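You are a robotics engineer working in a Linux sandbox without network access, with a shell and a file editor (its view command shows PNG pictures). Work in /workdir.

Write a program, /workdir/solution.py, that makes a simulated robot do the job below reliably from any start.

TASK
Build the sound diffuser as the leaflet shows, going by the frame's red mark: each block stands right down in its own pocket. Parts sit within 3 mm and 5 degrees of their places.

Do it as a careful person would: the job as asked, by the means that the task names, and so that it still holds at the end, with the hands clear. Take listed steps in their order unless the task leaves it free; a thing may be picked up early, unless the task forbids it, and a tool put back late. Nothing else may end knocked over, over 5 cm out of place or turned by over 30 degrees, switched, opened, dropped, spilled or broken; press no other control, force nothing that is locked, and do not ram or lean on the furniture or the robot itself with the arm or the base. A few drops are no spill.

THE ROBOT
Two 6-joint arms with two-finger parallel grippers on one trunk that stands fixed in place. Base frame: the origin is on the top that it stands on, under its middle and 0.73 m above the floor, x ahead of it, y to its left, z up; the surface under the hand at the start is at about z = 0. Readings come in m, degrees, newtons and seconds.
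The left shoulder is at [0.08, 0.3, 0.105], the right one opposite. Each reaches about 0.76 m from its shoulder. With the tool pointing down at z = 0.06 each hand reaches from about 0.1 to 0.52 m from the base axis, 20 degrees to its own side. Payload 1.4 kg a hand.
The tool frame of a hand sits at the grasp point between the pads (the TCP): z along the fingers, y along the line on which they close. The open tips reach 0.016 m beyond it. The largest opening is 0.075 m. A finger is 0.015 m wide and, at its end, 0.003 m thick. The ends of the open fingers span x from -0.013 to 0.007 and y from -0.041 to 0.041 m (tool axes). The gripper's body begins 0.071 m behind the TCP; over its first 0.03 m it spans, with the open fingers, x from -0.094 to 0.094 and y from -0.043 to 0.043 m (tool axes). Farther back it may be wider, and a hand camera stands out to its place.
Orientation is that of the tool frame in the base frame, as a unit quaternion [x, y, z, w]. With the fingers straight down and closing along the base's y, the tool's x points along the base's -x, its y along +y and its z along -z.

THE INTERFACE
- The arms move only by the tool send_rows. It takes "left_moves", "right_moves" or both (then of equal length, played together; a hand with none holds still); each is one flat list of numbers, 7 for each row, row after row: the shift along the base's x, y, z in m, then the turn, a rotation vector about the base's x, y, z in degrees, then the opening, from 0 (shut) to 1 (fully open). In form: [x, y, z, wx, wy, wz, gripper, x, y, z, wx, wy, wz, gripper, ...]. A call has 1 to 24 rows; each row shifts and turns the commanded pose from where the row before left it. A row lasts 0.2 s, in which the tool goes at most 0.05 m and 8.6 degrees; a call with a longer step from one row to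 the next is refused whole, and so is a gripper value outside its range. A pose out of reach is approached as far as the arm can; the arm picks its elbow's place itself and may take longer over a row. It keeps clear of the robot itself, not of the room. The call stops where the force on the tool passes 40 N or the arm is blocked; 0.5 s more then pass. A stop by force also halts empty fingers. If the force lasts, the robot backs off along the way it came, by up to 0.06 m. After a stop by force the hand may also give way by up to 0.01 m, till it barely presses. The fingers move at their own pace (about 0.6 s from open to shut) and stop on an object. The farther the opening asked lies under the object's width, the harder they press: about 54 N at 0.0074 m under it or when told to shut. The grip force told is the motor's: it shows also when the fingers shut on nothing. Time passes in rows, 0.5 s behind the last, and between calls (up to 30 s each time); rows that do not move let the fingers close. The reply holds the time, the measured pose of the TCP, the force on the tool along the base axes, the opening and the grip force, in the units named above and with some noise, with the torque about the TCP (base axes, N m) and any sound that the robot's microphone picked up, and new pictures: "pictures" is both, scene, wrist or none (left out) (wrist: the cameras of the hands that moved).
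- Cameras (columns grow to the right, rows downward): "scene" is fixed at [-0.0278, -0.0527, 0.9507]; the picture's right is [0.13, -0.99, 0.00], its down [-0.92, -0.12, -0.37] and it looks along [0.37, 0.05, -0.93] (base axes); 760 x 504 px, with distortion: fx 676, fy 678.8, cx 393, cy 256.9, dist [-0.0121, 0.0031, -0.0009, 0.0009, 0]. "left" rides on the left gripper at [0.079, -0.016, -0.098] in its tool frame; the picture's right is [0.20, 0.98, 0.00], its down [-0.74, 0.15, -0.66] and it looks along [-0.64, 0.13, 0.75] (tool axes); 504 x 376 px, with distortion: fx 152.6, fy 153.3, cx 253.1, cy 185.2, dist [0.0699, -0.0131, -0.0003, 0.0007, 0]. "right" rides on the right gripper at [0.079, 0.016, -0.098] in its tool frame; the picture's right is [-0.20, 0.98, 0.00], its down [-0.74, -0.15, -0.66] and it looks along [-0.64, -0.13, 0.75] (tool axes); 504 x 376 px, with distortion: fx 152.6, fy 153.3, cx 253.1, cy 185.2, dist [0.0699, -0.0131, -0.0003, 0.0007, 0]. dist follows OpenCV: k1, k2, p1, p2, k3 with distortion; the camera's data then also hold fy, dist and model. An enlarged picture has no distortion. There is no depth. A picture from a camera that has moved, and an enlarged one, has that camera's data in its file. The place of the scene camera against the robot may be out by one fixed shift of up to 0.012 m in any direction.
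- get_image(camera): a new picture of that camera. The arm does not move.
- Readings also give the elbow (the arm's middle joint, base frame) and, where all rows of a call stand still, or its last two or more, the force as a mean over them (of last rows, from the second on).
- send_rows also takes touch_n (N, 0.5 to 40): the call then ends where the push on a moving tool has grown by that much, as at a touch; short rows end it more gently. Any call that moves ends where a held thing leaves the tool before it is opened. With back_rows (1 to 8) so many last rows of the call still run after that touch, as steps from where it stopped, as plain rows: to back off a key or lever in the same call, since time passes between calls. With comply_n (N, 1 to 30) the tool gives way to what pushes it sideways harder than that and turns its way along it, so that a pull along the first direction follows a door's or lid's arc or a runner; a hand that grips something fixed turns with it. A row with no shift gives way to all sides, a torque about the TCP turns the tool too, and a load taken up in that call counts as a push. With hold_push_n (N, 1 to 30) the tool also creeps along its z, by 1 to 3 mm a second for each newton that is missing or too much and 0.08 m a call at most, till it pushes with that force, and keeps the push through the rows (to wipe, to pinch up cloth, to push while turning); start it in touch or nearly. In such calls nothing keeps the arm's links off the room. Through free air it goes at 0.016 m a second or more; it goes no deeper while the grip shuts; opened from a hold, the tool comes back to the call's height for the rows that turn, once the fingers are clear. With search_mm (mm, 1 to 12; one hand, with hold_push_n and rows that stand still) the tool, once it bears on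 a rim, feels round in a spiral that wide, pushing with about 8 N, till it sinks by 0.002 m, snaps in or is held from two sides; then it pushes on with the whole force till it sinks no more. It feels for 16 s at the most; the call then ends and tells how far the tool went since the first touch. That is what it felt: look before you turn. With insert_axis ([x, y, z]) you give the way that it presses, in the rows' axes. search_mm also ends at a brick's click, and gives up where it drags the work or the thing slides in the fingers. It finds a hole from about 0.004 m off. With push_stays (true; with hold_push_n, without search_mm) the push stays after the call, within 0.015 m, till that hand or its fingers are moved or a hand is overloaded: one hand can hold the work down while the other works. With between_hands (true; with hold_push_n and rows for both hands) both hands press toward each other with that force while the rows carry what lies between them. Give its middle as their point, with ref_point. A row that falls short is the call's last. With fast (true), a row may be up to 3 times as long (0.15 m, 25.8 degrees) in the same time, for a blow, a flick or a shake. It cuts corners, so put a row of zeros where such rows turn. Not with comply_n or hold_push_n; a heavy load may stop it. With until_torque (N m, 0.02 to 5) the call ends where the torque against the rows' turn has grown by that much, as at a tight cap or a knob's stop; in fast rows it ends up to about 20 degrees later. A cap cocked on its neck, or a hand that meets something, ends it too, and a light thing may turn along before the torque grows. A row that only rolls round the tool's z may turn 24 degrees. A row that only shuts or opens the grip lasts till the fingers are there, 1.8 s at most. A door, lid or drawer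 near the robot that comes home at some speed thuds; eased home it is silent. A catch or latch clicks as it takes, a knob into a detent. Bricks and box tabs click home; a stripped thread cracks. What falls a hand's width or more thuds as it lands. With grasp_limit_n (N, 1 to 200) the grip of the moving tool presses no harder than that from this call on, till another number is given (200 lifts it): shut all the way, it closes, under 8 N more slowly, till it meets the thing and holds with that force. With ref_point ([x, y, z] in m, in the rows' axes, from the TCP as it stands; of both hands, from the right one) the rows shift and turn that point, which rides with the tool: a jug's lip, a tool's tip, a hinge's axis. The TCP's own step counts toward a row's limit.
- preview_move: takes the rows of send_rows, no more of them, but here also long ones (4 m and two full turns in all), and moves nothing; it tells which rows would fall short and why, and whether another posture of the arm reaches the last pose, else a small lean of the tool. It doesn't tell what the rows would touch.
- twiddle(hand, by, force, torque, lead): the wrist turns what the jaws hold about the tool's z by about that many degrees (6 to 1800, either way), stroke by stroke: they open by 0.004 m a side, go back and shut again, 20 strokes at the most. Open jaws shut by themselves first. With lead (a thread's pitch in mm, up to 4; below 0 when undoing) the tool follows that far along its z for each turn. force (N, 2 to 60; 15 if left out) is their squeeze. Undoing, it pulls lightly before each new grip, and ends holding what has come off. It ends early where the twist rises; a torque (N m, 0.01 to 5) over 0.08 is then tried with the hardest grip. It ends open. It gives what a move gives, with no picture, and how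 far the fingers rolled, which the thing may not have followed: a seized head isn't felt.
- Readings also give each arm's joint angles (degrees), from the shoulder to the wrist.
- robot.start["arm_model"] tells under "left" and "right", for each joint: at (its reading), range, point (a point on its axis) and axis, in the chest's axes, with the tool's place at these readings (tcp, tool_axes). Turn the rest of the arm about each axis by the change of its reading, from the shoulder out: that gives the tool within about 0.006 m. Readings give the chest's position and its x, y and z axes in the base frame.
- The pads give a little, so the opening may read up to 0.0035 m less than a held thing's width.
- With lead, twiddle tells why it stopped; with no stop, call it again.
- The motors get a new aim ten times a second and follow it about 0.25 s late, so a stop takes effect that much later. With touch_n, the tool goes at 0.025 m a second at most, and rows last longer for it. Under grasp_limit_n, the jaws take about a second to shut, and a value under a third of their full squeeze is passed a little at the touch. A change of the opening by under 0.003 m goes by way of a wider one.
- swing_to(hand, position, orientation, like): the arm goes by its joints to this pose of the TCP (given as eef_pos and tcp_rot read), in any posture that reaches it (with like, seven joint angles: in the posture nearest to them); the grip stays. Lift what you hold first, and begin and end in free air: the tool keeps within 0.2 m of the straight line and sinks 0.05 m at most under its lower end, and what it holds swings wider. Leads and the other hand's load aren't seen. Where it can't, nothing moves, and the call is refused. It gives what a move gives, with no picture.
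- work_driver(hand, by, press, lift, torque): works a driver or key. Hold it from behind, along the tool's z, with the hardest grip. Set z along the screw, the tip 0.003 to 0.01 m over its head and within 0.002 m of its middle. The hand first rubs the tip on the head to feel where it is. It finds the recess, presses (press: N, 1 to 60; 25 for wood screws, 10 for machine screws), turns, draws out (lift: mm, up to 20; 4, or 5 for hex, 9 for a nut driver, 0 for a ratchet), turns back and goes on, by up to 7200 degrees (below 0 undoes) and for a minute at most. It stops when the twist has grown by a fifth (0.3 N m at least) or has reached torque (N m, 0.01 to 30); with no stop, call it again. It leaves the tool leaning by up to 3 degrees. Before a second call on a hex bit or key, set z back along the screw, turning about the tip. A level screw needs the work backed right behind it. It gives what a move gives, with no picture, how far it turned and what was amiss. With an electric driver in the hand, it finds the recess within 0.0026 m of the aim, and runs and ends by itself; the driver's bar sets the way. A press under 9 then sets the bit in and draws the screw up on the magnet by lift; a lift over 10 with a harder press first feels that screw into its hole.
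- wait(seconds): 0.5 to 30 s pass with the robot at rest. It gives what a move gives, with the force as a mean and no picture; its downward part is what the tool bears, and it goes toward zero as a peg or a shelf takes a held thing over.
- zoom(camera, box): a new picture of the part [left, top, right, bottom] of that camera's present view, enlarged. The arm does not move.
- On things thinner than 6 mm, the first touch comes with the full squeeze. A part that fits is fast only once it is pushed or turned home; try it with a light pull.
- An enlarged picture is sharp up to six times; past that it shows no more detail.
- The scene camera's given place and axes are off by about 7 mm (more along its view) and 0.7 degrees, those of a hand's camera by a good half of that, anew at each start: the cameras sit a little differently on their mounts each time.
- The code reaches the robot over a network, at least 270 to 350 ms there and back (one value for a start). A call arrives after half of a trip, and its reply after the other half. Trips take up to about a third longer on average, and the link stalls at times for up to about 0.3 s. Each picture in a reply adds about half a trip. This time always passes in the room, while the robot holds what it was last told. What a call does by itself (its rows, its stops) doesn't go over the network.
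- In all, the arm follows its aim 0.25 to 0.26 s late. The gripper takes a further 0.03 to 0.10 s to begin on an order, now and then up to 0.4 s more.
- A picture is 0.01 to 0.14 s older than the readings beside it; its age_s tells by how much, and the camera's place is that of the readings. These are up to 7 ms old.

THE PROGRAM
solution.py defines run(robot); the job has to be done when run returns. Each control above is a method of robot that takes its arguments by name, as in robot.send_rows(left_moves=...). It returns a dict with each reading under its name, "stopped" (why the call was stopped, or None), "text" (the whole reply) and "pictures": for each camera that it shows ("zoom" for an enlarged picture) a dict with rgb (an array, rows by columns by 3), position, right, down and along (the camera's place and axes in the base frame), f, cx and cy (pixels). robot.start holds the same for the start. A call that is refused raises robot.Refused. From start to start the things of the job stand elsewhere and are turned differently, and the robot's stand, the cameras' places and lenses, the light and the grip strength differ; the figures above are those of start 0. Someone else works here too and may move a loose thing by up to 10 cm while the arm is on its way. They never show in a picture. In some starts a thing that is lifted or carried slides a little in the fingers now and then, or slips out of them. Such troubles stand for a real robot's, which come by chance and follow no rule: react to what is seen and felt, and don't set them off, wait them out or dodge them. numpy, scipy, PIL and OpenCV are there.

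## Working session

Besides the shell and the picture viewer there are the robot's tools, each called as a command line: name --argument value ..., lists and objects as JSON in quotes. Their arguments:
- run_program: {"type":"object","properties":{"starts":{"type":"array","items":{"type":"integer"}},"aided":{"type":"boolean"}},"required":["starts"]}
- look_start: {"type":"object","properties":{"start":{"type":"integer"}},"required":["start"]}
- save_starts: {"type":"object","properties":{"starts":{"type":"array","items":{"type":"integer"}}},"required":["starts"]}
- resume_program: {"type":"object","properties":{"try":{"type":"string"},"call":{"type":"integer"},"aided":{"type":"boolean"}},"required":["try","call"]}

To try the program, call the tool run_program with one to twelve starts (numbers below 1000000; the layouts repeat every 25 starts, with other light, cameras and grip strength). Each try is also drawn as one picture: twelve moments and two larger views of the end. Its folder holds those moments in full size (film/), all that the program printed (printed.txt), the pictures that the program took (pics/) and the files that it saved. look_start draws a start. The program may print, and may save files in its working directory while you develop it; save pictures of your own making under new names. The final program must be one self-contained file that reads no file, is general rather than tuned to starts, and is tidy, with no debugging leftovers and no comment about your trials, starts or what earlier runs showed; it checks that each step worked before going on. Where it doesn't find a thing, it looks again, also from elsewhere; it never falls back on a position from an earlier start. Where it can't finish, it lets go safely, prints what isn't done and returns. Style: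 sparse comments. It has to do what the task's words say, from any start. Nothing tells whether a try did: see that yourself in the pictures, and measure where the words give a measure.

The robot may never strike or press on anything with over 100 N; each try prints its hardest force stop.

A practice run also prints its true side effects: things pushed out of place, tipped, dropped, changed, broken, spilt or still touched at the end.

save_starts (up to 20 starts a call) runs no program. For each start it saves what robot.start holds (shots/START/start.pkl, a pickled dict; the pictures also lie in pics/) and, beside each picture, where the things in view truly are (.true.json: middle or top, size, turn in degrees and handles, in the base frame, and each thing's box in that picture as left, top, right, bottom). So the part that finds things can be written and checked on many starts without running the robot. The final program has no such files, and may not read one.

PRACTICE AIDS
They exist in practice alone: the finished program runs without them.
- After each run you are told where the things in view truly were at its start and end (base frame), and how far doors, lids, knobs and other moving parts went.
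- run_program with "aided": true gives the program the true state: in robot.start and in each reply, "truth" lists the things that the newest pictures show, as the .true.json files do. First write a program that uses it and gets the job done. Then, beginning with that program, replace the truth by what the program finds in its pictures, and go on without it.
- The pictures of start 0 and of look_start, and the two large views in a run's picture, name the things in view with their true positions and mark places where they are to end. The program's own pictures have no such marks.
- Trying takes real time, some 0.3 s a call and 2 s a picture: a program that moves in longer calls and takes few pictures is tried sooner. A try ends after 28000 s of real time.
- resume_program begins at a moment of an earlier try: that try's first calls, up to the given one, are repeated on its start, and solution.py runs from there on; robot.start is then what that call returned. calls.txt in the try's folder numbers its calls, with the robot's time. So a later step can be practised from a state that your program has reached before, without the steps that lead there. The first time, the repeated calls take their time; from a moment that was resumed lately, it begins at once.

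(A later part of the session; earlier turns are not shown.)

```bash
cd /workdir && cat src/job.py
```

```text
# ---------------------------------------------------------------- keeping track of things

UNSEEN_LEAFLETS = (pose(turns(Y, LEAFLET_LEAN), [0.39, 0, 0]), np.array([[0, -1, 0], [0.3, 1, 0.31]]))
UNSEEN_THINGS = (HERE, np.array([[0.12, -1, -1], [1, 1, 0.17]]))
UNSEEN_BLOCKS = (HERE, np.array([[-1, -1, -1], [1, 1, 0.11]]))
OVER_FRAME = np.array([[-OUTER, -OUTER, 0], [OUTER, OUTER, 0.16]])
# How far a thing may have shifted unnoticed: on the table, in the fingers, in its pocket.
NUDGED, SLID, UNSEATED = spread([0, 0, 4], [5, 5, 0]), spread([1, 5, 1], [3, 0.5, 3]), spread(3, [2, 2, 5])


def around(point, radius, height=0.1):
    return point * [1, 1, 0] + np.r_[radius * AXES[:2], -radius * AXES[:2], height * AXES[2:]]


class Lookout:
    """Moves the hands about and finds the frame, the leaflets and the blocks."""

    def __init__(self, robot):
        self.world = World(robot.start)
        self.arms = Arms(robot, self.world)
        self.first = [self.arms.wrap(robot.start["pictures"][h], h) for h in HANDS]
        self.world.zones = [UNSEEN_LEAFLETS, UNSEEN_THINGS]
        self.eyes, self.spots, self.bare = [], None, None

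    def planner(self, hand):
        w, block = self.world, self.world.load(hand)
        return Planner(w, hand, max(self.arms.grip[hand], self.arms.gap(hand)), block and (block.kind, w.local(block)))

    def travel(self, planner, q, above=0.0):
        """Goes to the angles q, or to that far above them."""
        hand = planner.hand
        for _ in range(3):
            legs = planner.route(self.arms.q(hand), q, above)
            if legs is None:
                raise Trouble("no clear way")
            if self.arms.follow(hand, legs, 0.03 if self.world.load(hand) else 0.04):
                return
        raise Trouble("the arm falls short")

    def rise(self, hand, height):
        self.arms.follow(hand, [self.planner(hand).column(self.arms.q(hand), height)[0]], 0.015)

    def aloft(self, hand):
        """A planner that also keeps clear of blocks whose places are not known."""
        w, planner = self.world, self.planner(hand)
        planner.doubtful = [UNSEEN_BLOCKS] + [(w.pose(w.frame), OVER_FRAME)] * w.frame.known
        return planner

    def park(self, hand):
        if not self.world.parked(hand):
            self.travel(self.aloft(hand), PARK[hand])

    def use(self, hand):
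        self.park(HANDS[hand == "left"])

    def view(self, hand, target, radius=0.17):
        """A picture of a patch of the table, from a place not used lately."""
        self.use(hand)
        planner = self.aloft(hand)
        for q, _ in zip(planner.viewpoints(target * [1, 1, 0], radius, self.eyes[-8:]), range(6)):
            try:
                self.travel(planner, q)
            except Trouble:
                continue
            pic = self.arms.look(hand, around(target, radius + 0.03))
            self.eyes.append(pic.T[:3, 3])
            return pic
        raise Trouble("no place to look from")

    def viewer(self, point):
        w = self.world
        hands = list(filter(w.load, HANDS)) or list(filter(w.calibrated, HANDS)) or HANDS
        return min(hands, key=lambda h: np.linalg.norm(w.foot(h) - point) + 0.08 * w.parked(h))

    def sight_frame(self, pic):
        w = self.world
        seen = w.sight(pic, w.frame, [NUDGED], SEEN if w.calibrated(pic.camera) else 0.65)
        w.sightings[pic.camera] += bool(seen)
        return seen

    def find_frame(self, *hints):
        """Returns the picture in which it is found."""
        w = self.world
        hints = [*hints, *(T[:3, 3] for T in frame_guesses(self.arms.scene())[:2])]
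        for hint in hints + [np.array([0.3, y, 0]) for y in (0, -0.3, 0.3, -0.15, 0.15, 0)]:
            pic = self.view(self.viewer(hint), hint)
            for T in frame_guesses(pic, 0.08):
                before = w.x.copy(), w.P.copy(), w.frame.T
                w.set(w.frame, T, spread([0.1, 0.1, 8], [30, 30, 0.3]))
                if w.sight(pic, w.frame, least=0.68):
                    w.sightings[pic.camera] += 1
                    return pic
                w.x, w.P, w.frame.T = before
        raise Trouble("the frame is not found")

    def raise_hands(self):
        w, arms = self.world, self.arms
        for hand, pic in zip(HANDS, self.first):
            w.sight(pic, w.fingers[hand], least=0.5)
            planner = self.planner(hand)
            up = planner.climb(arms.q(hand), 0.08)
            arms.follow(hand, [up, planner.line(up[-1], PARK[hand])])

    def survey(self):
        w, first = self.world, self.first
        pictures = [self.find_frame()]
        middle = w.pose(w.frame)[:3, 3]
        hands = [h for h in HANDS if abs(w.foot(h)[1] - middle[1]) < 0.55]
        patches = [np.array([x, middle[1] + y, 0]) for x, y in
                   ((0.18, 0.22), (0.42, 0.22), (0.45, 0), (0.42, -0.22), (0.18, -0.22), (0.12, 0))]
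        for hand in sorted(hands, key=w.parked):
            for _ in range(5):
                if not w.calibrated(hand):
                    pictures.append(self.view(hand, middle))
                    self.sight_frame(pictures[-1])
            for patch in patches:
                if hand == min(hands, key=lambda h: np.linalg.norm(w.foot(h) - patch)):
                    pictures.append(self.view(hand, patch))
                    self.sight_frame(pictures[-1])
        self.realign(pictures + first)
        sheets = find_leaflets(pictures + [pic for pic in first if w.calibrated(pic.camera)], middle)
        w.leaflets = [T for score, T in sheets if score > 0.2]
        w.zones = [(HERE, np.array([[0.12, middle[1] + 0.43, -1], [1, 2, 0.19]])),
                   (HERE, np.array([[0.12, -2, -1], [1, middle[1] - 0.45, 0.19]]))]
        self.spots = grid([0.03, middle[1] - 0.38, 0], [0.6, middle[1] + 0.39, 1e-3], 0.02)
        self.search(pictures)
        self.realign(pictures)
        solids, self.bare = w.solids(), 0
        for pic in pictures:
            like, in_view = pic.colour_at(self.spots, TABLE)
            self.bare += (like - 0.25) * (in_view & pic.unhidden(self.spots, solids))

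    def realign(self, pictures):
        for hand in HANDS:
            self.world.new_posture(hand)
        for pic in pictures:
            pic.T = self.world.camera(pic)

    def find_blocks(self, pictures, near=None):
        """Fits the missing blocks: standing ones first, then, near a point, fallen ones."""
        w, found = self.world, []
        self.realign(pictures)
        F, flat = w.pose(w.frame), spread([0.1, 0.1, 3], [5, 5, 0.3])
        for kind in (TEAL, ORANGE, BROWN, CREAM):
            missing = [b for b in w.blocks if b.kind == kind and not b.known]
            if not missing:
                continue
            solids = w.solids()
            fits = [(*fit, flat) for fit in table_fits(pictures, kind, False, F[1, 3], solids)]
            if near is not None:
                fits += [(*fit, flat / 3) for fit in pocket_fits(pictures, kind, F, solids)]
                if sum(score > 0.75 and w.rests(kind, T) for score, T, _ in fits) < len(missing):
                    fits += [(*fit, flat) for fit in table_fits(pictures, kind, True, F[1, 3], solids)]
                    fits += [(score - 0.06, T, spread(3, 4)) for score, T in loose_fits(pictures, kind, near, solids)]
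            for score, T, sigma in sorted(fits, key=lambda fit: -fit[0]):
                if missing and score > 0.52 and w.rests(kind, T):
                    found.append(missing.pop())
                    w.set(found[-1], T, sigma)
        for pic in pictures if found else []:
            w.new_posture(pic.camera)
            for block in found:
                w.sight(pic, block, [NUDGED], 0.6)
        for block in found:
            w.count_in(block)
        self.realign(pictures)

    def search(self, pictures, near=None, views=8):
        """Looks at what has been seen least, or near a point, till all blocks are found."""
        w, spots = self.world, self.spots + [0, 0, 0.02]
        close = np.linalg.norm(spots[:, None] - spots, axis=2) < 0.09
        for k in range(views + 1):
            if len(pictures) > 1:
                self.find_blocks(pictures, near)
            if k == views or all(b.known for b in w.blocks):
                return
            solids = w.solids()
            chance = np.all([box_distance(spots, T, boxes[0]) > 0 for boxes, T in solids], 0) + 0.05
            for pic in pictures:
                chance = chance * (1 - 0.6 * pic.colour_at(spots, TABLE)[1] * pic.unhidden(spots, solids))
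            if near is not None:
                chance = (chance + 0.02) * (0.03 + np.exp(-(np.linalg.norm(spots - near * [1, 1, 0], axis=1) / 0.1) ** 2))
            spot = spots[(close @ chance).argmax()]
            pictures.append(self.view(self.viewer(spot), spot, 0.13))
            self.check(pictures[-1])

    def check(self, pic, *first):
        """Sights what the picture should show and forgets the loose blocks that are not there.
        Tells whether the frame, or what stands in it, is seen in its place."""
        w = self.world
        seen = {block: w.sight(pic, block, [UNSEATED, 3 * UNSEATED] if block.pocket else [NUDGED]) for block in first}
        seen[w.frame] = self.sight_frame(pic)
        for block in w.blocks:
            if block.known and block not in seen and block.parent not in HANDS:
                seen[block] = w.sight(pic, block, [] if block.pocket else [NUDGED])
        seated = [seen.get(block) for block in w.blocks if block.pocket]
        confirmed = seen[w.frame] or seated.count(True) > 1 + 2 * seated.count(False)
        for block in w.blocks:
            if seen.get(block) is False:
                block.misses += bool(confirmed)
                if block in first or not block.pocket or block.misses > 1:
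                    w.forget(block)
            elif seen.get(block):
                block.misses = 0
                if block in first and block.pocket:
                    w.set(block, w.pose(block), spread(3, 4))
                w.count_in(block)
        return confirmed


# ---------------------------------------------------------------- the job

SQUEEZE, NEAR, PATIENCE, STEPS = 0.03, 0.22, 16, 90
# Heights of a block's foot over the pocket's floor: just above the rim, and deep enough to let go.
HOVER, INSIDE = 0.019, 0.0075


class Job(Lookout):

    def pockets(self, kind):
        return [(pocket_pose(*pocket), 0, pocket) for pocket in self.world.vacant(kind)]

    def table_map(self, without):
        """For each spot of the table, the room round it and how well it suits as a place to put a block."""
        w, spots = self.world, self.spots
        room = np.min([box_distance(spots + [0, 0, 0.02], w.pose(t), FINE[t.kind].bounds)
                       for t in w.things() if t not in without], 0)
        room = np.min([room, KDTree(spots[self.bare < -0.1]).query(spots)[0] + 0.01,
                       *(box_distance(spots + [0, 0, 0.02], T, LEAFLET) - 0.04 for T in w.leaflets)], 0)
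        reach = np.min([np.abs(np.linalg.norm(spots - w.foot(h), axis=1) - 0.3) for h in HANDS if w.calibrated(h)], 0)
        return room, 1 + 20 * np.minimum(room, 0.08) - 3 * reach - 2 * np.linalg.norm(spots - w.pose(w.frame)[:3, 3], axis=1)

    def slides(self, block, without=()):
        """Goals on bare table within a short slide of the block."""
        T, (room, merit) = self.world.pose(block), self.table_map([block, *without])
        distance = np.linalg.norm(self.spots - T[:3, 3] * [1, 1, 0], axis=1)
        merit = (2 + merit - 10 * distance) * (room > 0.025) * (distance > 0.045) * (distance < 0.135)
        return [(inv(self.world.pose(self.world.frame)) @ pose(T[:3, :3], S[:3, 3] + [0, 0, T[Z, 3]]), 0.1 * k, None)
                for k, S in enumerate(peaks(pose(None, self.spots), merit, 0, 16, 0.025))]

    def clearings(self, block, lying=False, avoid=None, away=0):
        """Goals on bare table with room round them, where an arm works at ease."""
        w, spots = self.world, self.spots
        F, (room, merit) = w.pose(w.frame), self.table_map([block])
        merit *= room > (LENGTHS[block.kind] / 2 + 0.025 if lying else 0.042)
        if avoid is not None:
            merit *= np.linalg.norm(spots - avoid * [1, 1, 0], axis=1) > away
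            merit *= np.linalg.norm(spots - w.pose(block)[:3, 3] * [1, 1, 0], axis=1) > 0.06
        goals = []
        for k, T in enumerate(peaks(pose(None, spots), merit, 0, 8, 0.05)):
            if lying:
                foot = min((w.foot(h) for h in HANDS if w.calibrated(h)), key=lambda p: np.linalg.norm(p - T[:3, 3]))
                heading = math.atan2(T[1, 3] - foot[1], T[0, 3] - foot[0])
                turned = [pose(turns(Z, heading + a) @ LYING, [0, 0, SIDE / 2]) for a in (0, math.pi)]
            else:
                turned = [pose(turns(Z, a * RAD), [0, 0, LENGTHS[block.kind] / 2]) for a in (0, 30, 60)]
            goals += [(inv(F) @ T @ S, 0.3 * k, None) for S in turned]
        return goals

    def choose(self):
        """The next move: what has fallen on the frame first, then the leaflet's order."""
        w = self.world
        loose = [b for b in w.blocks if b.known and not b.pocket and b.failures < PATIENCE]
        strays = list(filter(self.on_frame, loose))
        for blocks in [[b] for b in strays] + [[b for b in loose if b.kind == kind] for kind in range(4) if self.due(kind)]:
            move = blocks and (self.way_home(blocks) or self.detour(blocks))
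            if move:
                return move
        return None

    def on_frame(self, block):
        w = self.world
        return np.abs(apply(inv(w.pose(w.frame)), w.pose(block)[:3, 3])[:2]).max() < OUTER + 0.01

    def due(self, kind):
        return all(b.pocket for b in self.world.blocks if b.kind < kind)

    def way_home(self, blocks, without=()):
        """A move that takes one of the blocks into a pocket."""
        kind = blocks[0].kind
        return self.due(kind) and best_move(self.arms, blocks, self.pockets(kind), holds(kind), without)

    def way_out(self, block, without=()):
        """A move that takes the block to a better place on the table."""
        kind, T = block.kind, self.world.pose(block)
        move = best_move(self.arms, [block], self.clearings(block), holds(kind) + steep_holds(kind), without)
        if not move and abs(T[2, 2]) < 0.9:
            move = best_move(self.arms, [block], self.clearings(block, True), side_holds(kind), without)
        if not move and np.abs(T[Z, :3]).max() > 0.99 and not self.on_frame(block):
            move = best_slide(self.arms, block, self.slides(block, without), without)
        return move

    def make_room(self, block, thing, way):
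        """A move that takes away one of the loose blocks round the thing that bar the way."""
        w, T = self.world, self.world.pose(thing)
        near = [b for b in w.blocks if b.known and not b.pocket and b is not block and apart(w.pose(b), T)[0] < NEAR]
        near.sort(key=lambda b: apart(w.pose(b), T)[0])
        if not near or not way(near):
            return None
        for other in near[::-1]:
            fewer = [b for b in near if b is not other]
            if fewer and way(fewer):
                near = fewer
        moves = (best_move(self.arms, [b], self.clearings(b, avoid=T[:3, 3], away=away), holds(b.kind) + steep_holds(b.kind))
                 for away in (NEAR, NEAR / 2) for b in near)
        return next(filter(None, moves), None)

    def detour(self, blocks):
        """A move on the table that makes way for a move into a pocket."""
        for block in sorted(blocks, key=lambda b: b.failures):
            move = block.failures > 1 and self.make_room(block, self.world.frame, lambda others: self.way_home([block], others))
            move = move or self.way_out(block) or self.make_room(block, block, lambda others: self.way_out(block, others))
            if move:
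                block.failures += 1
                return move
        return None

    def above(self, hand, T, rise):
        """The pose of the tool that far up the climb from T."""
        q = self.world.angles(hand, T, 0)
        if q is None:
            raise Trouble("out of reach")
        return self.world.tool_at(hand, self.planner(hand).climb(q, rise)[-1])

    def approach(self, hand, stop):
        """Brings the fingers down to a block, with two looks at it on the way."""
        w, arms, block = self.world, self.arms, stop.anchor
        planned = stop.pose(w)

        def look(radius):
            known = len(w.things())
            self.check(arms.look(hand, around(planned[:3, 3], radius, 2 * planned[2, 3])), block)
            if len(w.things()) < known or block.pocket or apart(stop.pose(w), planned)[0] > 0.012:
                raise Trouble("a block is not where it was")
            return block.score > SEEN

        self.use(hand)
        arms.grip[hand] = stop.gap
        self.travel(self.planner(hand), stop.q, APPROACH)
        seen = look(0.13)
        arms.steer(hand, self.above(hand, stop.tool(w), 0.03))
        if not look(0.06) and not seen and block.failures % 4 != 3:
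            w.forget(block)
            raise Trouble("the block is not made out")
        for rise in (0.01, 0):
            if arms.steer(hand, self.above(hand, stop.tool(w), rise), touch_n=12) and (rise or stop.gap):
                self.rise(hand, 0.04)
                w.forget(block)
                raise Trouble("the fingers have met something")

    def slide(self, hand, start, end):
        """Draws a block that cannot be gripped squarely where it is over the table, by a pinch or a light press."""
        w, arms, block = self.world, self.arms, start.anchor
        arms.set_gap(hand, start.gap)
        self.approach(hand, start)
        before, planned, shift = w.tool(hand), w.pose(block), (end.pose(w) - start.pose(w))[:3, 3] * [1, 1, 0]
        if start.gap:
            arms.set_gap(hand, SQUEEZE)
            arms.steer(hand, shifted(w.tool(hand), shift + [0, 0, 0.003]), 0.006)
            arms.set_gap(hand, OPEN_GAP)
        else:
            press = dict(hold_push_n=4, insert_axis=[0, 0, -1])
            arms.send(hand, [w.reading[hand]] * 25, **press)
            if before[Z, 3] - w.tool(hand)[Z, 3] < 0.015:
                arms.steer(hand, shifted(w.tool(hand), shift), 0.006, **press)
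        for _ in range(5):
            if w.tool(hand)[Z, 3] < before[Z, 3] + 0.035:
                w.set(block, shifted(planned, (w.tool(hand) - before)[:3, 3] * [1, 1, 0]), NUDGED)
                self.rise(hand, 0.03)
        w.forget(block)

    def pick(self, hand, stop):
        w, arms, block = self.world, self.arms, stop.anchor
        self.approach(hand, stop)
        arms.set_gap(hand, SQUEEZE)
        if not 0.036 < arms.gap(hand) < 0.045:
            w.forget(block)
            raise Trouble("the grip has failed")
        held, ideal = inv(w.tool(hand)) @ stop.pose(w), inv(stop.hold)
        tip = rotvec(held[:3, :3] @ ideal[:3, :3].T) * [0, 1, 0]
        w.set(block, pose(rot(tip) @ ideal[:3, :3], held[:3, 3] * [1, 0, 1]), spread([1, 2, 1], [2, 0.7, 2]), hand)

    def sight_load(self, hand, stop):
        """One picture of the held block and its goal."""
        w, block = self.world, self.world.load(hand)
        pic = self.arms.look(hand, np.r_[w.corners(block), around(stop.pose(w)[:3, 3], 0.08, 0)])
        if w.sight(pic, block, [SLID, 3 * SLID]) is False:
            raise Trouble("the block is not seen in the hand")
        stop.hold = inv(w.local(block))
        if not self.check(pic) and stop.pocket:
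            self.find_frame(w.pose(w.frame)[:3, 3])
            raise Trouble("the frame was not where it had been")

    def foot(self, hand, stop):
        """Where the held block's lower end is from its goal."""
        w, block = self.world, self.world.load(hand)
        goal = apply(stop.pose(w), CORNERS * FINE[block.kind].bounds[1])
        return (w.corners(block) - goal)[np.argsort(goal[:, 2])[:4]].mean(0)

    def lower(self, hand, stop, height):
        """Brings the held block down to that height over its goal, in steps that also correct its place."""
        rises = np.arange(height + 0.01, self.foot(hand, stop)[Z] + 0.003, 0.025)[::-1]
        for rise in [*rises, height]:
            if self.arms.steer(hand, self.above(hand, stop.tool(self.world, height), rise - height), touch_n=12):
                break

    def insert(self, hand, stop):
        w, arms, aim = self.world, self.arms, np.array([0, 0, HOVER])
        self.lower(hand, stop, HOVER + 0.003)
        self.sight_load(hand, stop)
        for _ in range(8):
            for _ in range(4):
                arms.steer(hand, shifted(stop.tool(w), aim), touch_n=12)
                before = self.foot(hand, stop)
                if np.abs((before - aim) / [0.0007, 0.0007, 0.003]).max() < 1:
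                    break
            w.loosen(w.frame, spread([0, 0, 0.2], [0.7, 0.7, 0]))
            arms.steer(hand, shifted(stop.tool(w, -0.001), aim * [1, 1, 0]), touch_n=8)
            if INSIDE < self.foot(hand, stop)[Z] < 0.0115:
                arms.steer(hand, stop.tool(w, -0.001), touch_n=12)
            self.sight_load(hand, stop)
            after = self.foot(hand, stop)
            if after[Z] < INSIDE:
                return
            if after[Z] > HOVER + 0.006:
                break
            # It stands on the rim: the next try allows for the way the arm drifts on its way down.
            aim[:2] = np.clip((aim + before - after)[:2] / 2, -0.002, 0.002)
            arms.steer(hand, shifted(w.tool(hand), [0, 0, HOVER + 0.003 - after[Z]]))
        raise Trouble("the block does not go in")

    def set_down(self, hand, stop):
        self.lower(hand, stop, 0.008)
        for _ in range(3):
            touched = self.arms.steer(hand, stop.tool(self.world, -0.004), touch_n=7)
            if not touched or self.foot(hand, stop)[Z] < 0.004:
                return
        raise Trouble("the block does not reach the table")

    def place(self, hand, stop):
        w, arms, block = self.world, self.arms, self.world.load(hand)
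        stop.hold = planned = inv(w.local(block))
        planner, q = self.planner(hand), w.angles(hand, stop.gate(w), 0)
        if q is None:
            raise Trouble("the goal is out of reach")
        self.travel(planner, q, RUNG * max(2, np.argmax(planner.column(q)[1] > 0.01)))
        self.sight_load(hand, stop)
        shift, turn = apart(stop.hold, planned)
        if shift > 0.005 or turn > 4 * RAD:
            print(f"{NAMES[block.kind]} block: it has slid in the fingers")
            return
        (self.insert if stop.pocket else self.set_down)(hand, stop)
        arms.set_gap(hand, RELEASE_GAP)
        if stop.pocket:
            w.set(block, stop.seat, IN_POCKET, w.frame, stop.pocket)
        else:
            w.set(block, stop.pose(w), spread([0.1, 0.1, 3], [3, 3, 0.3]))
        self.rise(hand, 0.05)
        self.check(arms.look(hand, around(stop.pose(w)[:3, 3], 0.1)), block)
        if not block.known or block.pocket != stop.pocket:
            raise Trouble("the block is not where it was put")

    def new_goal(self, hand):
        """Where the block in the hand can go as it is now held."""
        w, block = self.world, self.world.load(hand)
        grips = [(inv(w.local(block)), 0)]
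        due = self.due(block.kind) and block.failures % 4 != 3 and block.failures < PATIENCE
        for goals in [self.pockets(block.kind)] * due + [self.clearings(block), self.clearings(block, True)]:
            stops = places(w, hand, goals, grips)
            for stop in sorted(stops, key=lambda stop: stop.cost + 2 * np.abs(stop.q - self.arms.q(hand)).max()):
                if way_in(self.arms, hand, block, stop):
                    return stop
        return None

    def let_go(self, hand):
        """Lowers the block onto whatever is under it."""
        w, block = self.world, self.world.load(hand)
        try:
            self.arms.steer(hand, shifted(w.tool(hand), [0, 0, -w.corners(block)[:, Z].min()]), touch_n=4)
        finally:
            self.arms.set_gap(hand, OPEN_GAP)
            w.forget(block)
        self.rise(hand, 0.08)

    def carry_out(self, hand, start, end):
        """Makes a move, or goes on with the block that the hand holds."""
        w, arms = self.world, self.arms
        block = start.anchor if start else w.load(hand)
        try:
            if start and start.hold is not end.hold:
                return self.slide(hand, start, end)
            if start:
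                self.pick(hand, start)
            self.place(hand, end)
        except Trouble as trouble:
            print(f"{NAMES[block.kind]} block: {trouble}")
            block.failures += 1
            w.mishaps[hand].append((end if w.load(hand) or not start else start).q)
            if w.load(hand) and arms.gap(hand) < 0.036:
                w.forget(block)
            if not w.load(hand):
                arms.set_gap(hand, start.gap if start else OPEN_GAP)
                self.rise(hand, min(0.06, 0.19 - w.tool(hand)[Z, 3]))

    def inspect(self):
        """Looks the finished diffuser over. True if every block still stands in its pocket."""
        w = self.world
        for _ in range(3):
            middle = w.pose(w.frame)[:3, 3]
            self.check(self.view(self.viewer(middle), middle, 0.12))
        return all(b.pocket for b in w.blocks)

    def step(self):
        """Does the next thing. False when there is none left."""
        w = self.world
        hand = next(filter(w.load, HANDS), None)
        lost = [b for b in w.blocks if not b.known and b.failures < PATIENCE]
        if hand:
            end = w.load(hand).failures < PATIENCE + 3 and self.new_goal(hand)
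            if end:
                self.carry_out(hand, None, end)
            else:
                self.let_go(hand)
        elif lost:
            lost[0].failures += 2
            self.search([], lost[0].T[:3, 3] if lost[0].T is not HERE else None)
        elif all(b.pocket for b in w.blocks):
            return not self.inspect()
        else:
            move = self.choose()
            if move is None:
                return False
            self.carry_out(*move)
        return True

    def attempt(self, action, *args):
        """False only where the action says that it has nothing more to do."""
        try:
            return action(*args) is not False
        except Trouble as trouble:
            print(trouble)
            return True

    def work(self):
        w = self.world
        self.attempt(self.raise_hands)
        for _ in range(3):
            if self.bare is None:
                self.attempt(self.survey)
        for left in range(STEPS * (self.bare is not None), 0, -1):
            if left == 5:
                for block in w.blocks:
                    block.failures = PATIENCE
            if not self.attempt(self.step):
                break
        for hand in HANDS * 2:
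            self.attempt(self.park, hand)
        missing = [NAMES[b.kind] for b in w.blocks if not b.pocket]
        print("Not in their pockets: " + ", ".join(missing) if missing else "All sixteen blocks stand in their pockets.")


def run(robot):
    Job(robot).work()
```

```bash
cd /workdir && cat src/plan.py
```

```text
# ---------------------------------------------------------------- planning

TRAVEL, RUNG = 0.02, 0.01
MAST = [(pose(turns(Y, -22 * RAD), [0.012, 0, 0.07]), np.array([[-0.02, -0.02, 0], [0.02, 0.02, 0.5]])),
        (HERE, np.array([[-0.2, -0.06, 0.5], [0.05, 0.06, 1]]))]
ARM_FOOT = np.array([[-0.036, -0.036, 0], [0.036, 0.036, 0.07]])
# The controller keeps about OWN_ROOM round these cores of the mast's foot, the arm's base and the upper arm.
MAST_FOOT = np.array([[-0.011, -0.011, 0], [0.011, 0.011, 0.045]])
SHOULDER = np.array([[-0.02, -0.01, 0], [0, 0.01, 0.07]])
UPPER_ARM = np.array([[0, -0.005, -0.008], [0, 0.005, 0.26]])
OWN_ROOM = 0.045


class Planner:
    """Collision checks and paths for one arm, with the things as they are now known."""

    def __init__(self, world, hand, gap, load=None, without=()):
        self.world, self.hand, self.kin = world, hand, world.kin[hand]
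        self.points, self.pivot = hand_points(hand, gap), np.zeros((1, 3))
        self.camera_end = len(self.points)
        if load is not None:
            self.pivot = apply(load[1], CORNERS * FINE[load[0]].bounds[1])
            pts = apply(load[1], block_points(load[0]))
            self.points = np.r_[self.points, np.c_[pts, np.zeros(len(pts))]]
        self.doubtful = []
        self.boxes = world.zones + MAST + [(T, LEAFLET) for T in world.leaflets]
        self.boxes += [(pose(None, world.foot(h)), ARM_FOOT) for h in HANDS]
        self.boxes += [(world.pose(t), FINE[t.kind].bounds) for t in world.things()
                       if t not in without and t.parent not in HANDS]
        other = HANDS[hand == "left"]
        q = world.kin[other].inverse(world.reading[other]) if world.parked(other) else PARK[other]
        skin = hand_points(other, OPENING)
        skin = apply(world.tool_at(other, q), np.r_[skin[::9], skin[-5:]][:, :3])
        self.other = np.r_[arm_balls(world.kin[other], q[None])[0], np.c_[skin, np.full(len(skin), 0.04)]]

    def own_room(self, qs):
        tools, swing = self.kin.forward(qs), turns(Z, qs[:, 0])
        pts = self.points[:, :3] @ tools[:, :3, :3].transpose(0, 2, 1) + tools[:, None, :3, 3]
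        low = box_distance((pts - self.world.foot(self.hand)) @ swing, np.eye(4), SHOULDER)
        high = box_distance((pts - self.kin.links(qs)[:, :1]) @ (swing @ turns(Y, qs[:, 1])), np.eye(4), UPPER_ARM)
        return (np.min([low, high, box_distance(pts, HERE, MAST_FOOT)], 0) - self.points[:, 3]).min(1) - OWN_ROOM

    def clearance(self, qs):
        """The least distance from anything, for each set of angles."""
        qs, points = np.array(qs), self.points
        tools = self.world.tool_at(self.hand, qs)
        pts = points[:, :3] @ tools[:, :3, :3].transpose(0, 2, 1) + tools[:, None, :3, 3]
        balls = arm_balls(self.kin, qs)
        few = np.r_[0:len(points):5, self.camera_end - 5:self.camera_end]
        least = np.minimum(self.own_room(qs) + 0.01, (pts[..., 2] - points[:, 3]).min(1))
        pts = np.concatenate([pts, balls[:, 3:, :3]], 1)
        radius = np.r_[points[:, 3], balls[0, 3:, 3]]
        few = np.r_[few, len(points):len(radius)]
        for T, box in self.boxes:
            near = np.flatnonzero((box_distance(pts[:, few], T, box) - radius[few]).min(1) < 0.07)
            if len(near):
                least[near] = np.minimum(least[near], (box_distance(pts[near], T, box) - radius).min(1))
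        for T, box in self.doubtful:
            room = (box_distance(pts, T, box) - radius).min(1)
            least = np.minimum(least, np.maximum(room, 0.009 + 0.03 * room))
        other = np.linalg.norm(pts[:, few, None] - self.other[:, :3], axis=3) - self.other[:, 3]
        return np.minimum(least, (other.min(2) - radius[few]).min(1) - 0.01)

    def climb(self, q, rise):
        """Straight up, the fingers swinging outward where the wrist needs it."""
        path, T = [q], self.world.tool_at(self.hand, q)
        for _ in range(round(rise / RUNG)):
            T = shifted(T, [0, 0, RUNG])
            axis = np.array([math.sin(path[-1][0]), -math.cos(path[-1][0]), 0])
            ends = apply(T, self.pivot)
            about = ends[np.argsort(ends[:, 2])[:4]].mean(0)
            for swing in np.arange(0, 6, 0.5) * RAD:
                S = nudged(T, np.r_[swing * axis, 0, 0, 0], about)
                q = self.world.angles(self.hand, S, min(3 * RAD, self.kin.room(path[0])))
                if q is not None:
                    break
            if q is None:
                break
            path.append(q)
            T = S
        return path

    def line(self, a, b):
        n = int(np.abs((b - a) * [0.5, 0.5, 0.45, 0.3, 0.25, 0.15]).sum() / 0.015) + 1
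        return [a + (b - a) * k / n for k in range(n + 1)]

    def column(self, q, rise=0.2):
        """The part of the climb from q that is no tighter than q itself, and the clearance along it."""
        path = self.climb(q, rise)
        room = self.clearance(path)
        tight = np.flatnonzero(room < min(room[0] - 0.001, 0.002))
        n = tight[0] if len(tight) else len(path)
        return path[:n], room[:n]

    def route(self, a, b, above=0.0, tries=100):
        """Three legs from a to b, or to that far above it: up, across and down. None if there is no way."""
        height = [self.world.tool_at(self.hand, q)[2, 3] for q in (a, b)]
        columns = [self.column(q, max(height) + 0.16 - z) for q, z in zip((a, b), height)]
        (up, up_room), (down, down_room) = columns
        exits, last = [], min(round(above / RUNG), len(down) - 1)
        for room, low in ((up_room, 0), (down_room, last)):
            clear = low + np.flatnonzero(room[low:] >= min(TRAVEL, room[low:].max()))
            exits.append(np.union1d(clear[::3], clear[-1:]))
        pairs = sorted(((i, j) for i in exits[0] for j in exits[1]),
                       key=lambda p: p[0] + p[1] + 0.5 * abs((height[0] - height[1]) / RUNG + p[0] - p[1]))

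        def clear(path, i, j):
            need = min(TRAVEL - 0.004, max(up_room[i], 0) - 0.0005, max(down_room[j], 0.008) - 0.001)
            return self.clearance(path[1::4] or path).min() >= need and self.clearance(path).min() >= need

        for i, j in pairs:
            across = self.line(up[i], down[j])
            if clear(across, i, j):
                return [up[:i + 1], across, down[last:j + 1][::-1]]
        for _ in range(tries):
            i, j = pairs[RANDOM.integers(len(pairs))]
            via = (up[i] + down[j]) / 2 + RANDOM.normal(size=6) * [0.2, 0.3, 0.3, 0.3, 0.25, 0.5]
            via[1] -= 0.25
            if self.kin.room(via) > 2 * RAD and self.clearance([via])[0] >= TRAVEL:
                across = self.line(up[i], via) + self.line(via, down[j])[1:]
                if clear(across, i, j):
                    return [up[:i + 1], across, down[last:j + 1][::-1]]
        return None

    def viewpoints(self, target, radius, earlier):
        """Angles from which the hand's camera has a good view of a patch of the table, the best first."""
        qs = RANDOM.uniform(np.array([-125, -45, 45, 30, -50, -112]) * RAD,
                            np.array([125, 45, 145, 84, 50, 112]) * RAD, (20000, 6))
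        tools = self.world.tool_at(self.hand, qs)
        cameras = tools @ self.world.mounted(self.hand)
        ray = target - cameras[:, :3, 3]
        c = (ray[:, None] + radius * np.r_[AXES[:2], -AXES[:2], 0.3 * AXES[2:]]) @ cameras[:, :3, :3]
        shown = (np.abs(c[..., 0]) < 1.5 * c[..., 2]) & (c[..., 1] > -1.1 * c[..., 2]) & (c[..., 1] < 0.15 * c[..., 2])
        distance = np.linalg.norm(ray, axis=1)
        fresh = np.min([np.linalg.norm(cameras[:, :3, 3] - p, axis=1) for p in earlier] + [0 * distance + 0.15], 0)
        merit = 3 * shown.mean(1) - ray[:, 2] / distance - distance + 3 * fresh - 2 * (tools[:, 2, 3] < 0.14)
        for batch in np.argsort(-merit)[:3000].reshape(-1, 50):
            yield from qs[batch[self.clearance(qs[batch]) >= TRAVEL]]


def arm_balls(kin, qs):
    """Spheres along the upper arm (the first five), the forearm and the wrist."""
    shoulder, elbow, end, wrist = kin.links(qs).transpose(1, 0, 2)[:, :, None]
    ahead = np.cross(turns(Z, qs[:, :1])[..., 1], end - wrist) / kin.neck
    t = np.linspace(0, 1, 5)[:, None]
    centres = np.concatenate([shoulder + t * (elbow - shoulder), elbow + t[1:] * (end - elbow),
                              wrist, wrist + 0.06 * ahead], 1)
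    return np.dstack([centres, np.tile([0.04] * 4 + [0.05] + [0.04] * 6, (len(qs), 1))])


# ---------------------------------------------------------------- choosing a move

OPEN_GAP, RELEASE_GAP, GATE, APPROACH = 0.055, 0.049, 0.004, 0.06
PAD = np.array([-0.005, 0, 0.006])
QUARTERS = pose(turns(Z, np.arange(4) * math.pi / 2))
SYMMETRIES = np.r_[QUARTERS, pose(turns(X, math.pi)) @ QUARTERS]


def holds(kind, leans=(10, 0, 20, 30, 38, -10, -20, -30)):
    """Poses of the tool at the top end of a block, in the block's axes, each with its cost."""
    found = []
    for lean in leans:
        R = tool_axes(0, lean * RAD)
        for depth, cost in ((0.019, 0), (0.013, 1)) if kind else ((0.012, 0), (0.009, 1.5)):
            height = LENGTHS[kind] / 2 - depth - (R @ [0, 0, FINGER[0, 0]])[2]
            found.append((pose(R, [-(R @ PAD)[0], 0, height]), cost + (abs(lean - 10) / 25) ** 2))
    return found


def steep_holds(kind):
    """Holds from a slant, which can stand a lying block up."""
    found = []
    for lean in (46, 52, 58, 64, 70, -40, -46, -52):
        R = tool_axes(0, lean * RAD)
        for side in (0, 0.006, 0.012):
            at = np.array([-math.copysign(side, lean), 0, LENGTHS[kind] / 2 - 0.011])
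            found.append((pose(R, at - R @ PAD), 2 + 100 * side))
    return found


def tilted_holds(kind):
    """Pinches from the side, good enough to slide a standing block."""
    found = []
    for tilt, lean, side in grid([-18, -54, -0.012], [19, 64, 0.013], [6, 9, 0.012]):
        R = turns(X, tilt * RAD) @ tool_axes(0, lean * RAD)
        at = np.array([side, 0, LENGTHS[kind] / 2 - 0.004 - SIDE / 2 * abs(tilt) * RAD])
        found.append((pose(R, at - R @ PAD), (tilt / 30) ** 2 + (lean / 90) ** 2 + 20 * abs(side)))
    return found


def side_holds(kind):
    """Holds across a lying block."""
    return [(pose(R, [-0.007, 0, along * LENGTHS[kind]] - R @ PAD), 3 * abs(along) + abs(lean - 100) / 20)
            for lean in (100, 90, 115, 130, 75) for R in [tool_axes(0, lean * RAD)] for along in (0, 0.25, -0.25)]


def presses(block, point):
    """Poses of the shut fingers with a corner of their tips on a point, in the axes of a block at that pose."""
    yaw, tilt, lean = grid([0, -30, -49], [360, 31, 50], [15, 15, 14]).T * RAD
    R = turns(Z, yaw) @ turns(X, tilt) @ tool_axes(0, lean)
    tips = R @ finger_corners(0, 1)[:4:2].T
    lowest = tips[np.arange(len(R)), :, tips[:, Z].argmin(1)]
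    return zip(inv(block) @ pose(R, point - lowest), lean ** 2 + 2 * tilt ** 2)


class Stop:
    """One end of a move. The block is at seat in the anchor's axes, the tool at hold in the block's."""

    def __init__(self, anchor, seat, hold, cost, pocket=None):
        self.anchor, self.seat, self.hold, self.cost, self.pocket = anchor, seat, hold, cost, pocket
        self.q, self.open, self.gap = None, None, OPEN_GAP

    def pose(self, world):
        return world.pose(self.anchor) @ self.seat

    def tool(self, world, rise=0.0):
        return shifted(self.pose(world) @ self.hold, [0, 0, rise])

    def gate(self, world):
        """Where the tool is when the block's foot is just over the rim of its pocket, or the table."""
        return self.tool(world, GATE + (RIM - FLOOR if self.pocket else 0))


def reachable(planner, stops, least, rise):
    """The stops at which the hand has room and from which it can rise straight, the easiest first."""
    world, kept = planner.world, []
    for stop in stops:
        tool = stop.tool(world)
        stop.q = world.angles(planner.hand, tool, 4 * RAD) if tool[2, 2] < -0.3 else None
        if stop.q is not None and world.angles(planner.hand, shifted(tool, [0, 0, rise])) is not None:
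            kept.append(stop)
    rooms = planner.clearance([stop.q for stop in kept]) if kept else []
    for stop, room in zip(kept, rooms):
        stop.cost += max(0, 1 - room / (least + 0.008)) * 3 + max(0, 1 - planner.kin.room(stop.q) / (12 * RAD))
        stop.cost += 3 * sum(np.abs(stop.q - q).max() < 4 * RAD for q in world.mishaps[planner.hand])
    return sorted((stop for stop, room in zip(kept, rooms) if room >= least), key=lambda stop: stop.cost)


def picks(world, hand, block, grips, without=()):
    stops = [Stop(block, turn, hold, cost) for turn in SYMMETRIES for hold, cost in grips]
    stops = reachable(Planner(world, hand, OPEN_GAP, None, [block, *without]), stops, 0.003, 0.02)
    if stops:
        eyes = np.array([(stop.tool(world, 0.04) @ world.mounted(hand))[:3, 3] for stop in stops])
        hidden = [np.any([hidden_by(boxes, T, corner, eyes) for boxes, T in world.solids([block, world.frame])], 0)
                  for corner in sorted(world.corners(block), key=lambda p: p[Z])[4:]]
        for stop, share in zip(stops, np.mean(hidden, 0)):
            stop.cost += 3 * share
    return stops


def places(world, hand, goals, grips, without=()):
    """A goal is a pose in the frame's axes, a cost, and a pocket or else None for the table."""
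    stops = [Stop(world.frame, seat, hold, cost, pocket)
             for goal, cost, pocket in goals for seat in goal @ QUARTERS for hold, _ in grips]
    return reachable(Planner(world, hand, RELEASE_GAP, None, without), stops, 0.001, 0.03)


def way_in(arms, hand, block, stop, without=()):
    """Whether there is a clear column over the stop, for the open hand and for the block in it."""
    if stop.open is None:
        world, picking, without = arms.world, stop.anchor is block, [block, *without]
        q = stop.q if picking else world.angles(hand, stop.gate(world))
        room = Planner(world, hand, SIDE, (block.kind, inv(stop.hold)), without).column(q)[1]
        planner = Planner(world, hand, OPEN_GAP if picking else RELEASE_GAP, None, without)
        column, empty = planner.column(stop.q)
        stop.open = (room.max() > 0.012 and (picking or room[0] > -0.002)
                     and empty[3:].max(initial=0) > 0.012 and arms.allows(hand, column[:8]))
    return stop.open


def best_move(arms, blocks, goals, grips, without=()):
    """The easiest hand, pick and place that bring one of the blocks to one of the goals, or None."""
    world, pairs = arms.world, []
    for hand in filter(world.calibrated, HANDS):
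        starts = [start for block in blocks for start in picks(world, hand, block, grips, without)]
        usable = [grip for grip in grips if any(start.hold is grip[0] for start in starts)]
        ends = places(world, hand, goals, usable, [*without, *(blocks if len(blocks) == 1 else [])])
        ways = {pocket: pocket is not None and sum(end.pocket == pocket for end in ends) for _, _, pocket in goals}
        pairs += [(start.cost + end.cost + start.anchor.failures + 0.01 * ways[end.pocket] + 0.3 * world.parked(hand)
                   + 0.2 * abs(start.q[5] - end.q[5]), hand, start, end)
                  for start in starts for end in ends if end.hold is start.hold]
    routes = 0
    for _, hand, start, end in sorted(pairs, key=lambda pair: pair[0]):
        block = start.anchor
        if way_in(arms, hand, block, start, without) and way_in(arms, hand, block, end, without):
            carry = Planner(world, hand, SIDE, (block.kind, inv(start.hold)), [block, *without])
            if carry.route(start.q, world.angles(hand, end.gate(world)), tries=20):
                return hand, start, end
            routes += 1
            if routes > 12:
                break
    return None


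def best_slide(arms, block, goals, without=()):
    """A hand, a pinch or a press, and an end that slide the block to where it can be gripped, or None."""
    world, T, without = arms.world, arms.world.pose(block), [block, *without]
    top = np.r_[T[:2, 3], world.corners(block)[:, Z].max()]
    hands = sorted(filter(world.calibrated, HANDS), key=lambda h: np.linalg.norm(world.foot(h) - top))
    for gap, hand in itertools.product([OPEN_GAP] + [0] * int(top[Z] < 0.06), hands):
        planner, shifts = Planner(world, hand, gap, None, without), []
        # A press aims the soft arm well below the block's top.
        depth = 0 if gap else 0.08 * np.linalg.norm(top - world.foot(hand))
        for end in places(world, hand, goals, holds(block.kind), without):
            shift = end.pose(world)[:3, 3] - T[:3, 3]
            if len(shifts) > 7 or any(np.allclose(shift, other) for other in shifts):
                continue
            if not gap:
                behind = top - 0.011 * shift / np.abs(shift @ T[:3, :3]).max()
                starts = reachable(planner, [Stop(block, HERE, *press) for press in presses(T, behind)], 0.01, 0.02)
            elif not shifts:
                grips = itertools.product(SYMMETRIES, tilted_holds(block.kind))
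                starts = reachable(planner, [Stop(block, turn, *grip) for turn, grip in grips], 0.008, 0.02)
            shifts.append(shift)
            for start in starts[:16]:
                tool, start.gap = start.tool(world), gap
                path, aims = ([world.angles(hand, shifted(tool, t * shift - [0, 0, z])) for t in np.linspace(0, 1, 12)]
                              for z in (0, depth))
                if any(q is None for q in path + aims):
                    continue
                room = Planner(world, hand, gap, (block.kind, inv(tool) @ shifted(T, [0, 0, 0.012])), without).clearance(path)
                columns = [planner.column(path[k], APPROACH)[0] for k in (0, -1)]
                if (room.min() > min(0.008, room[0] - 0.001) and min(map(len, columns)) > 3
                        and planner.route(arms.q(hand), start.q, APPROACH, 20) and arms.allows(hand, aims[::-2] + columns[0])):
                    return hand, start, end
    return None
```

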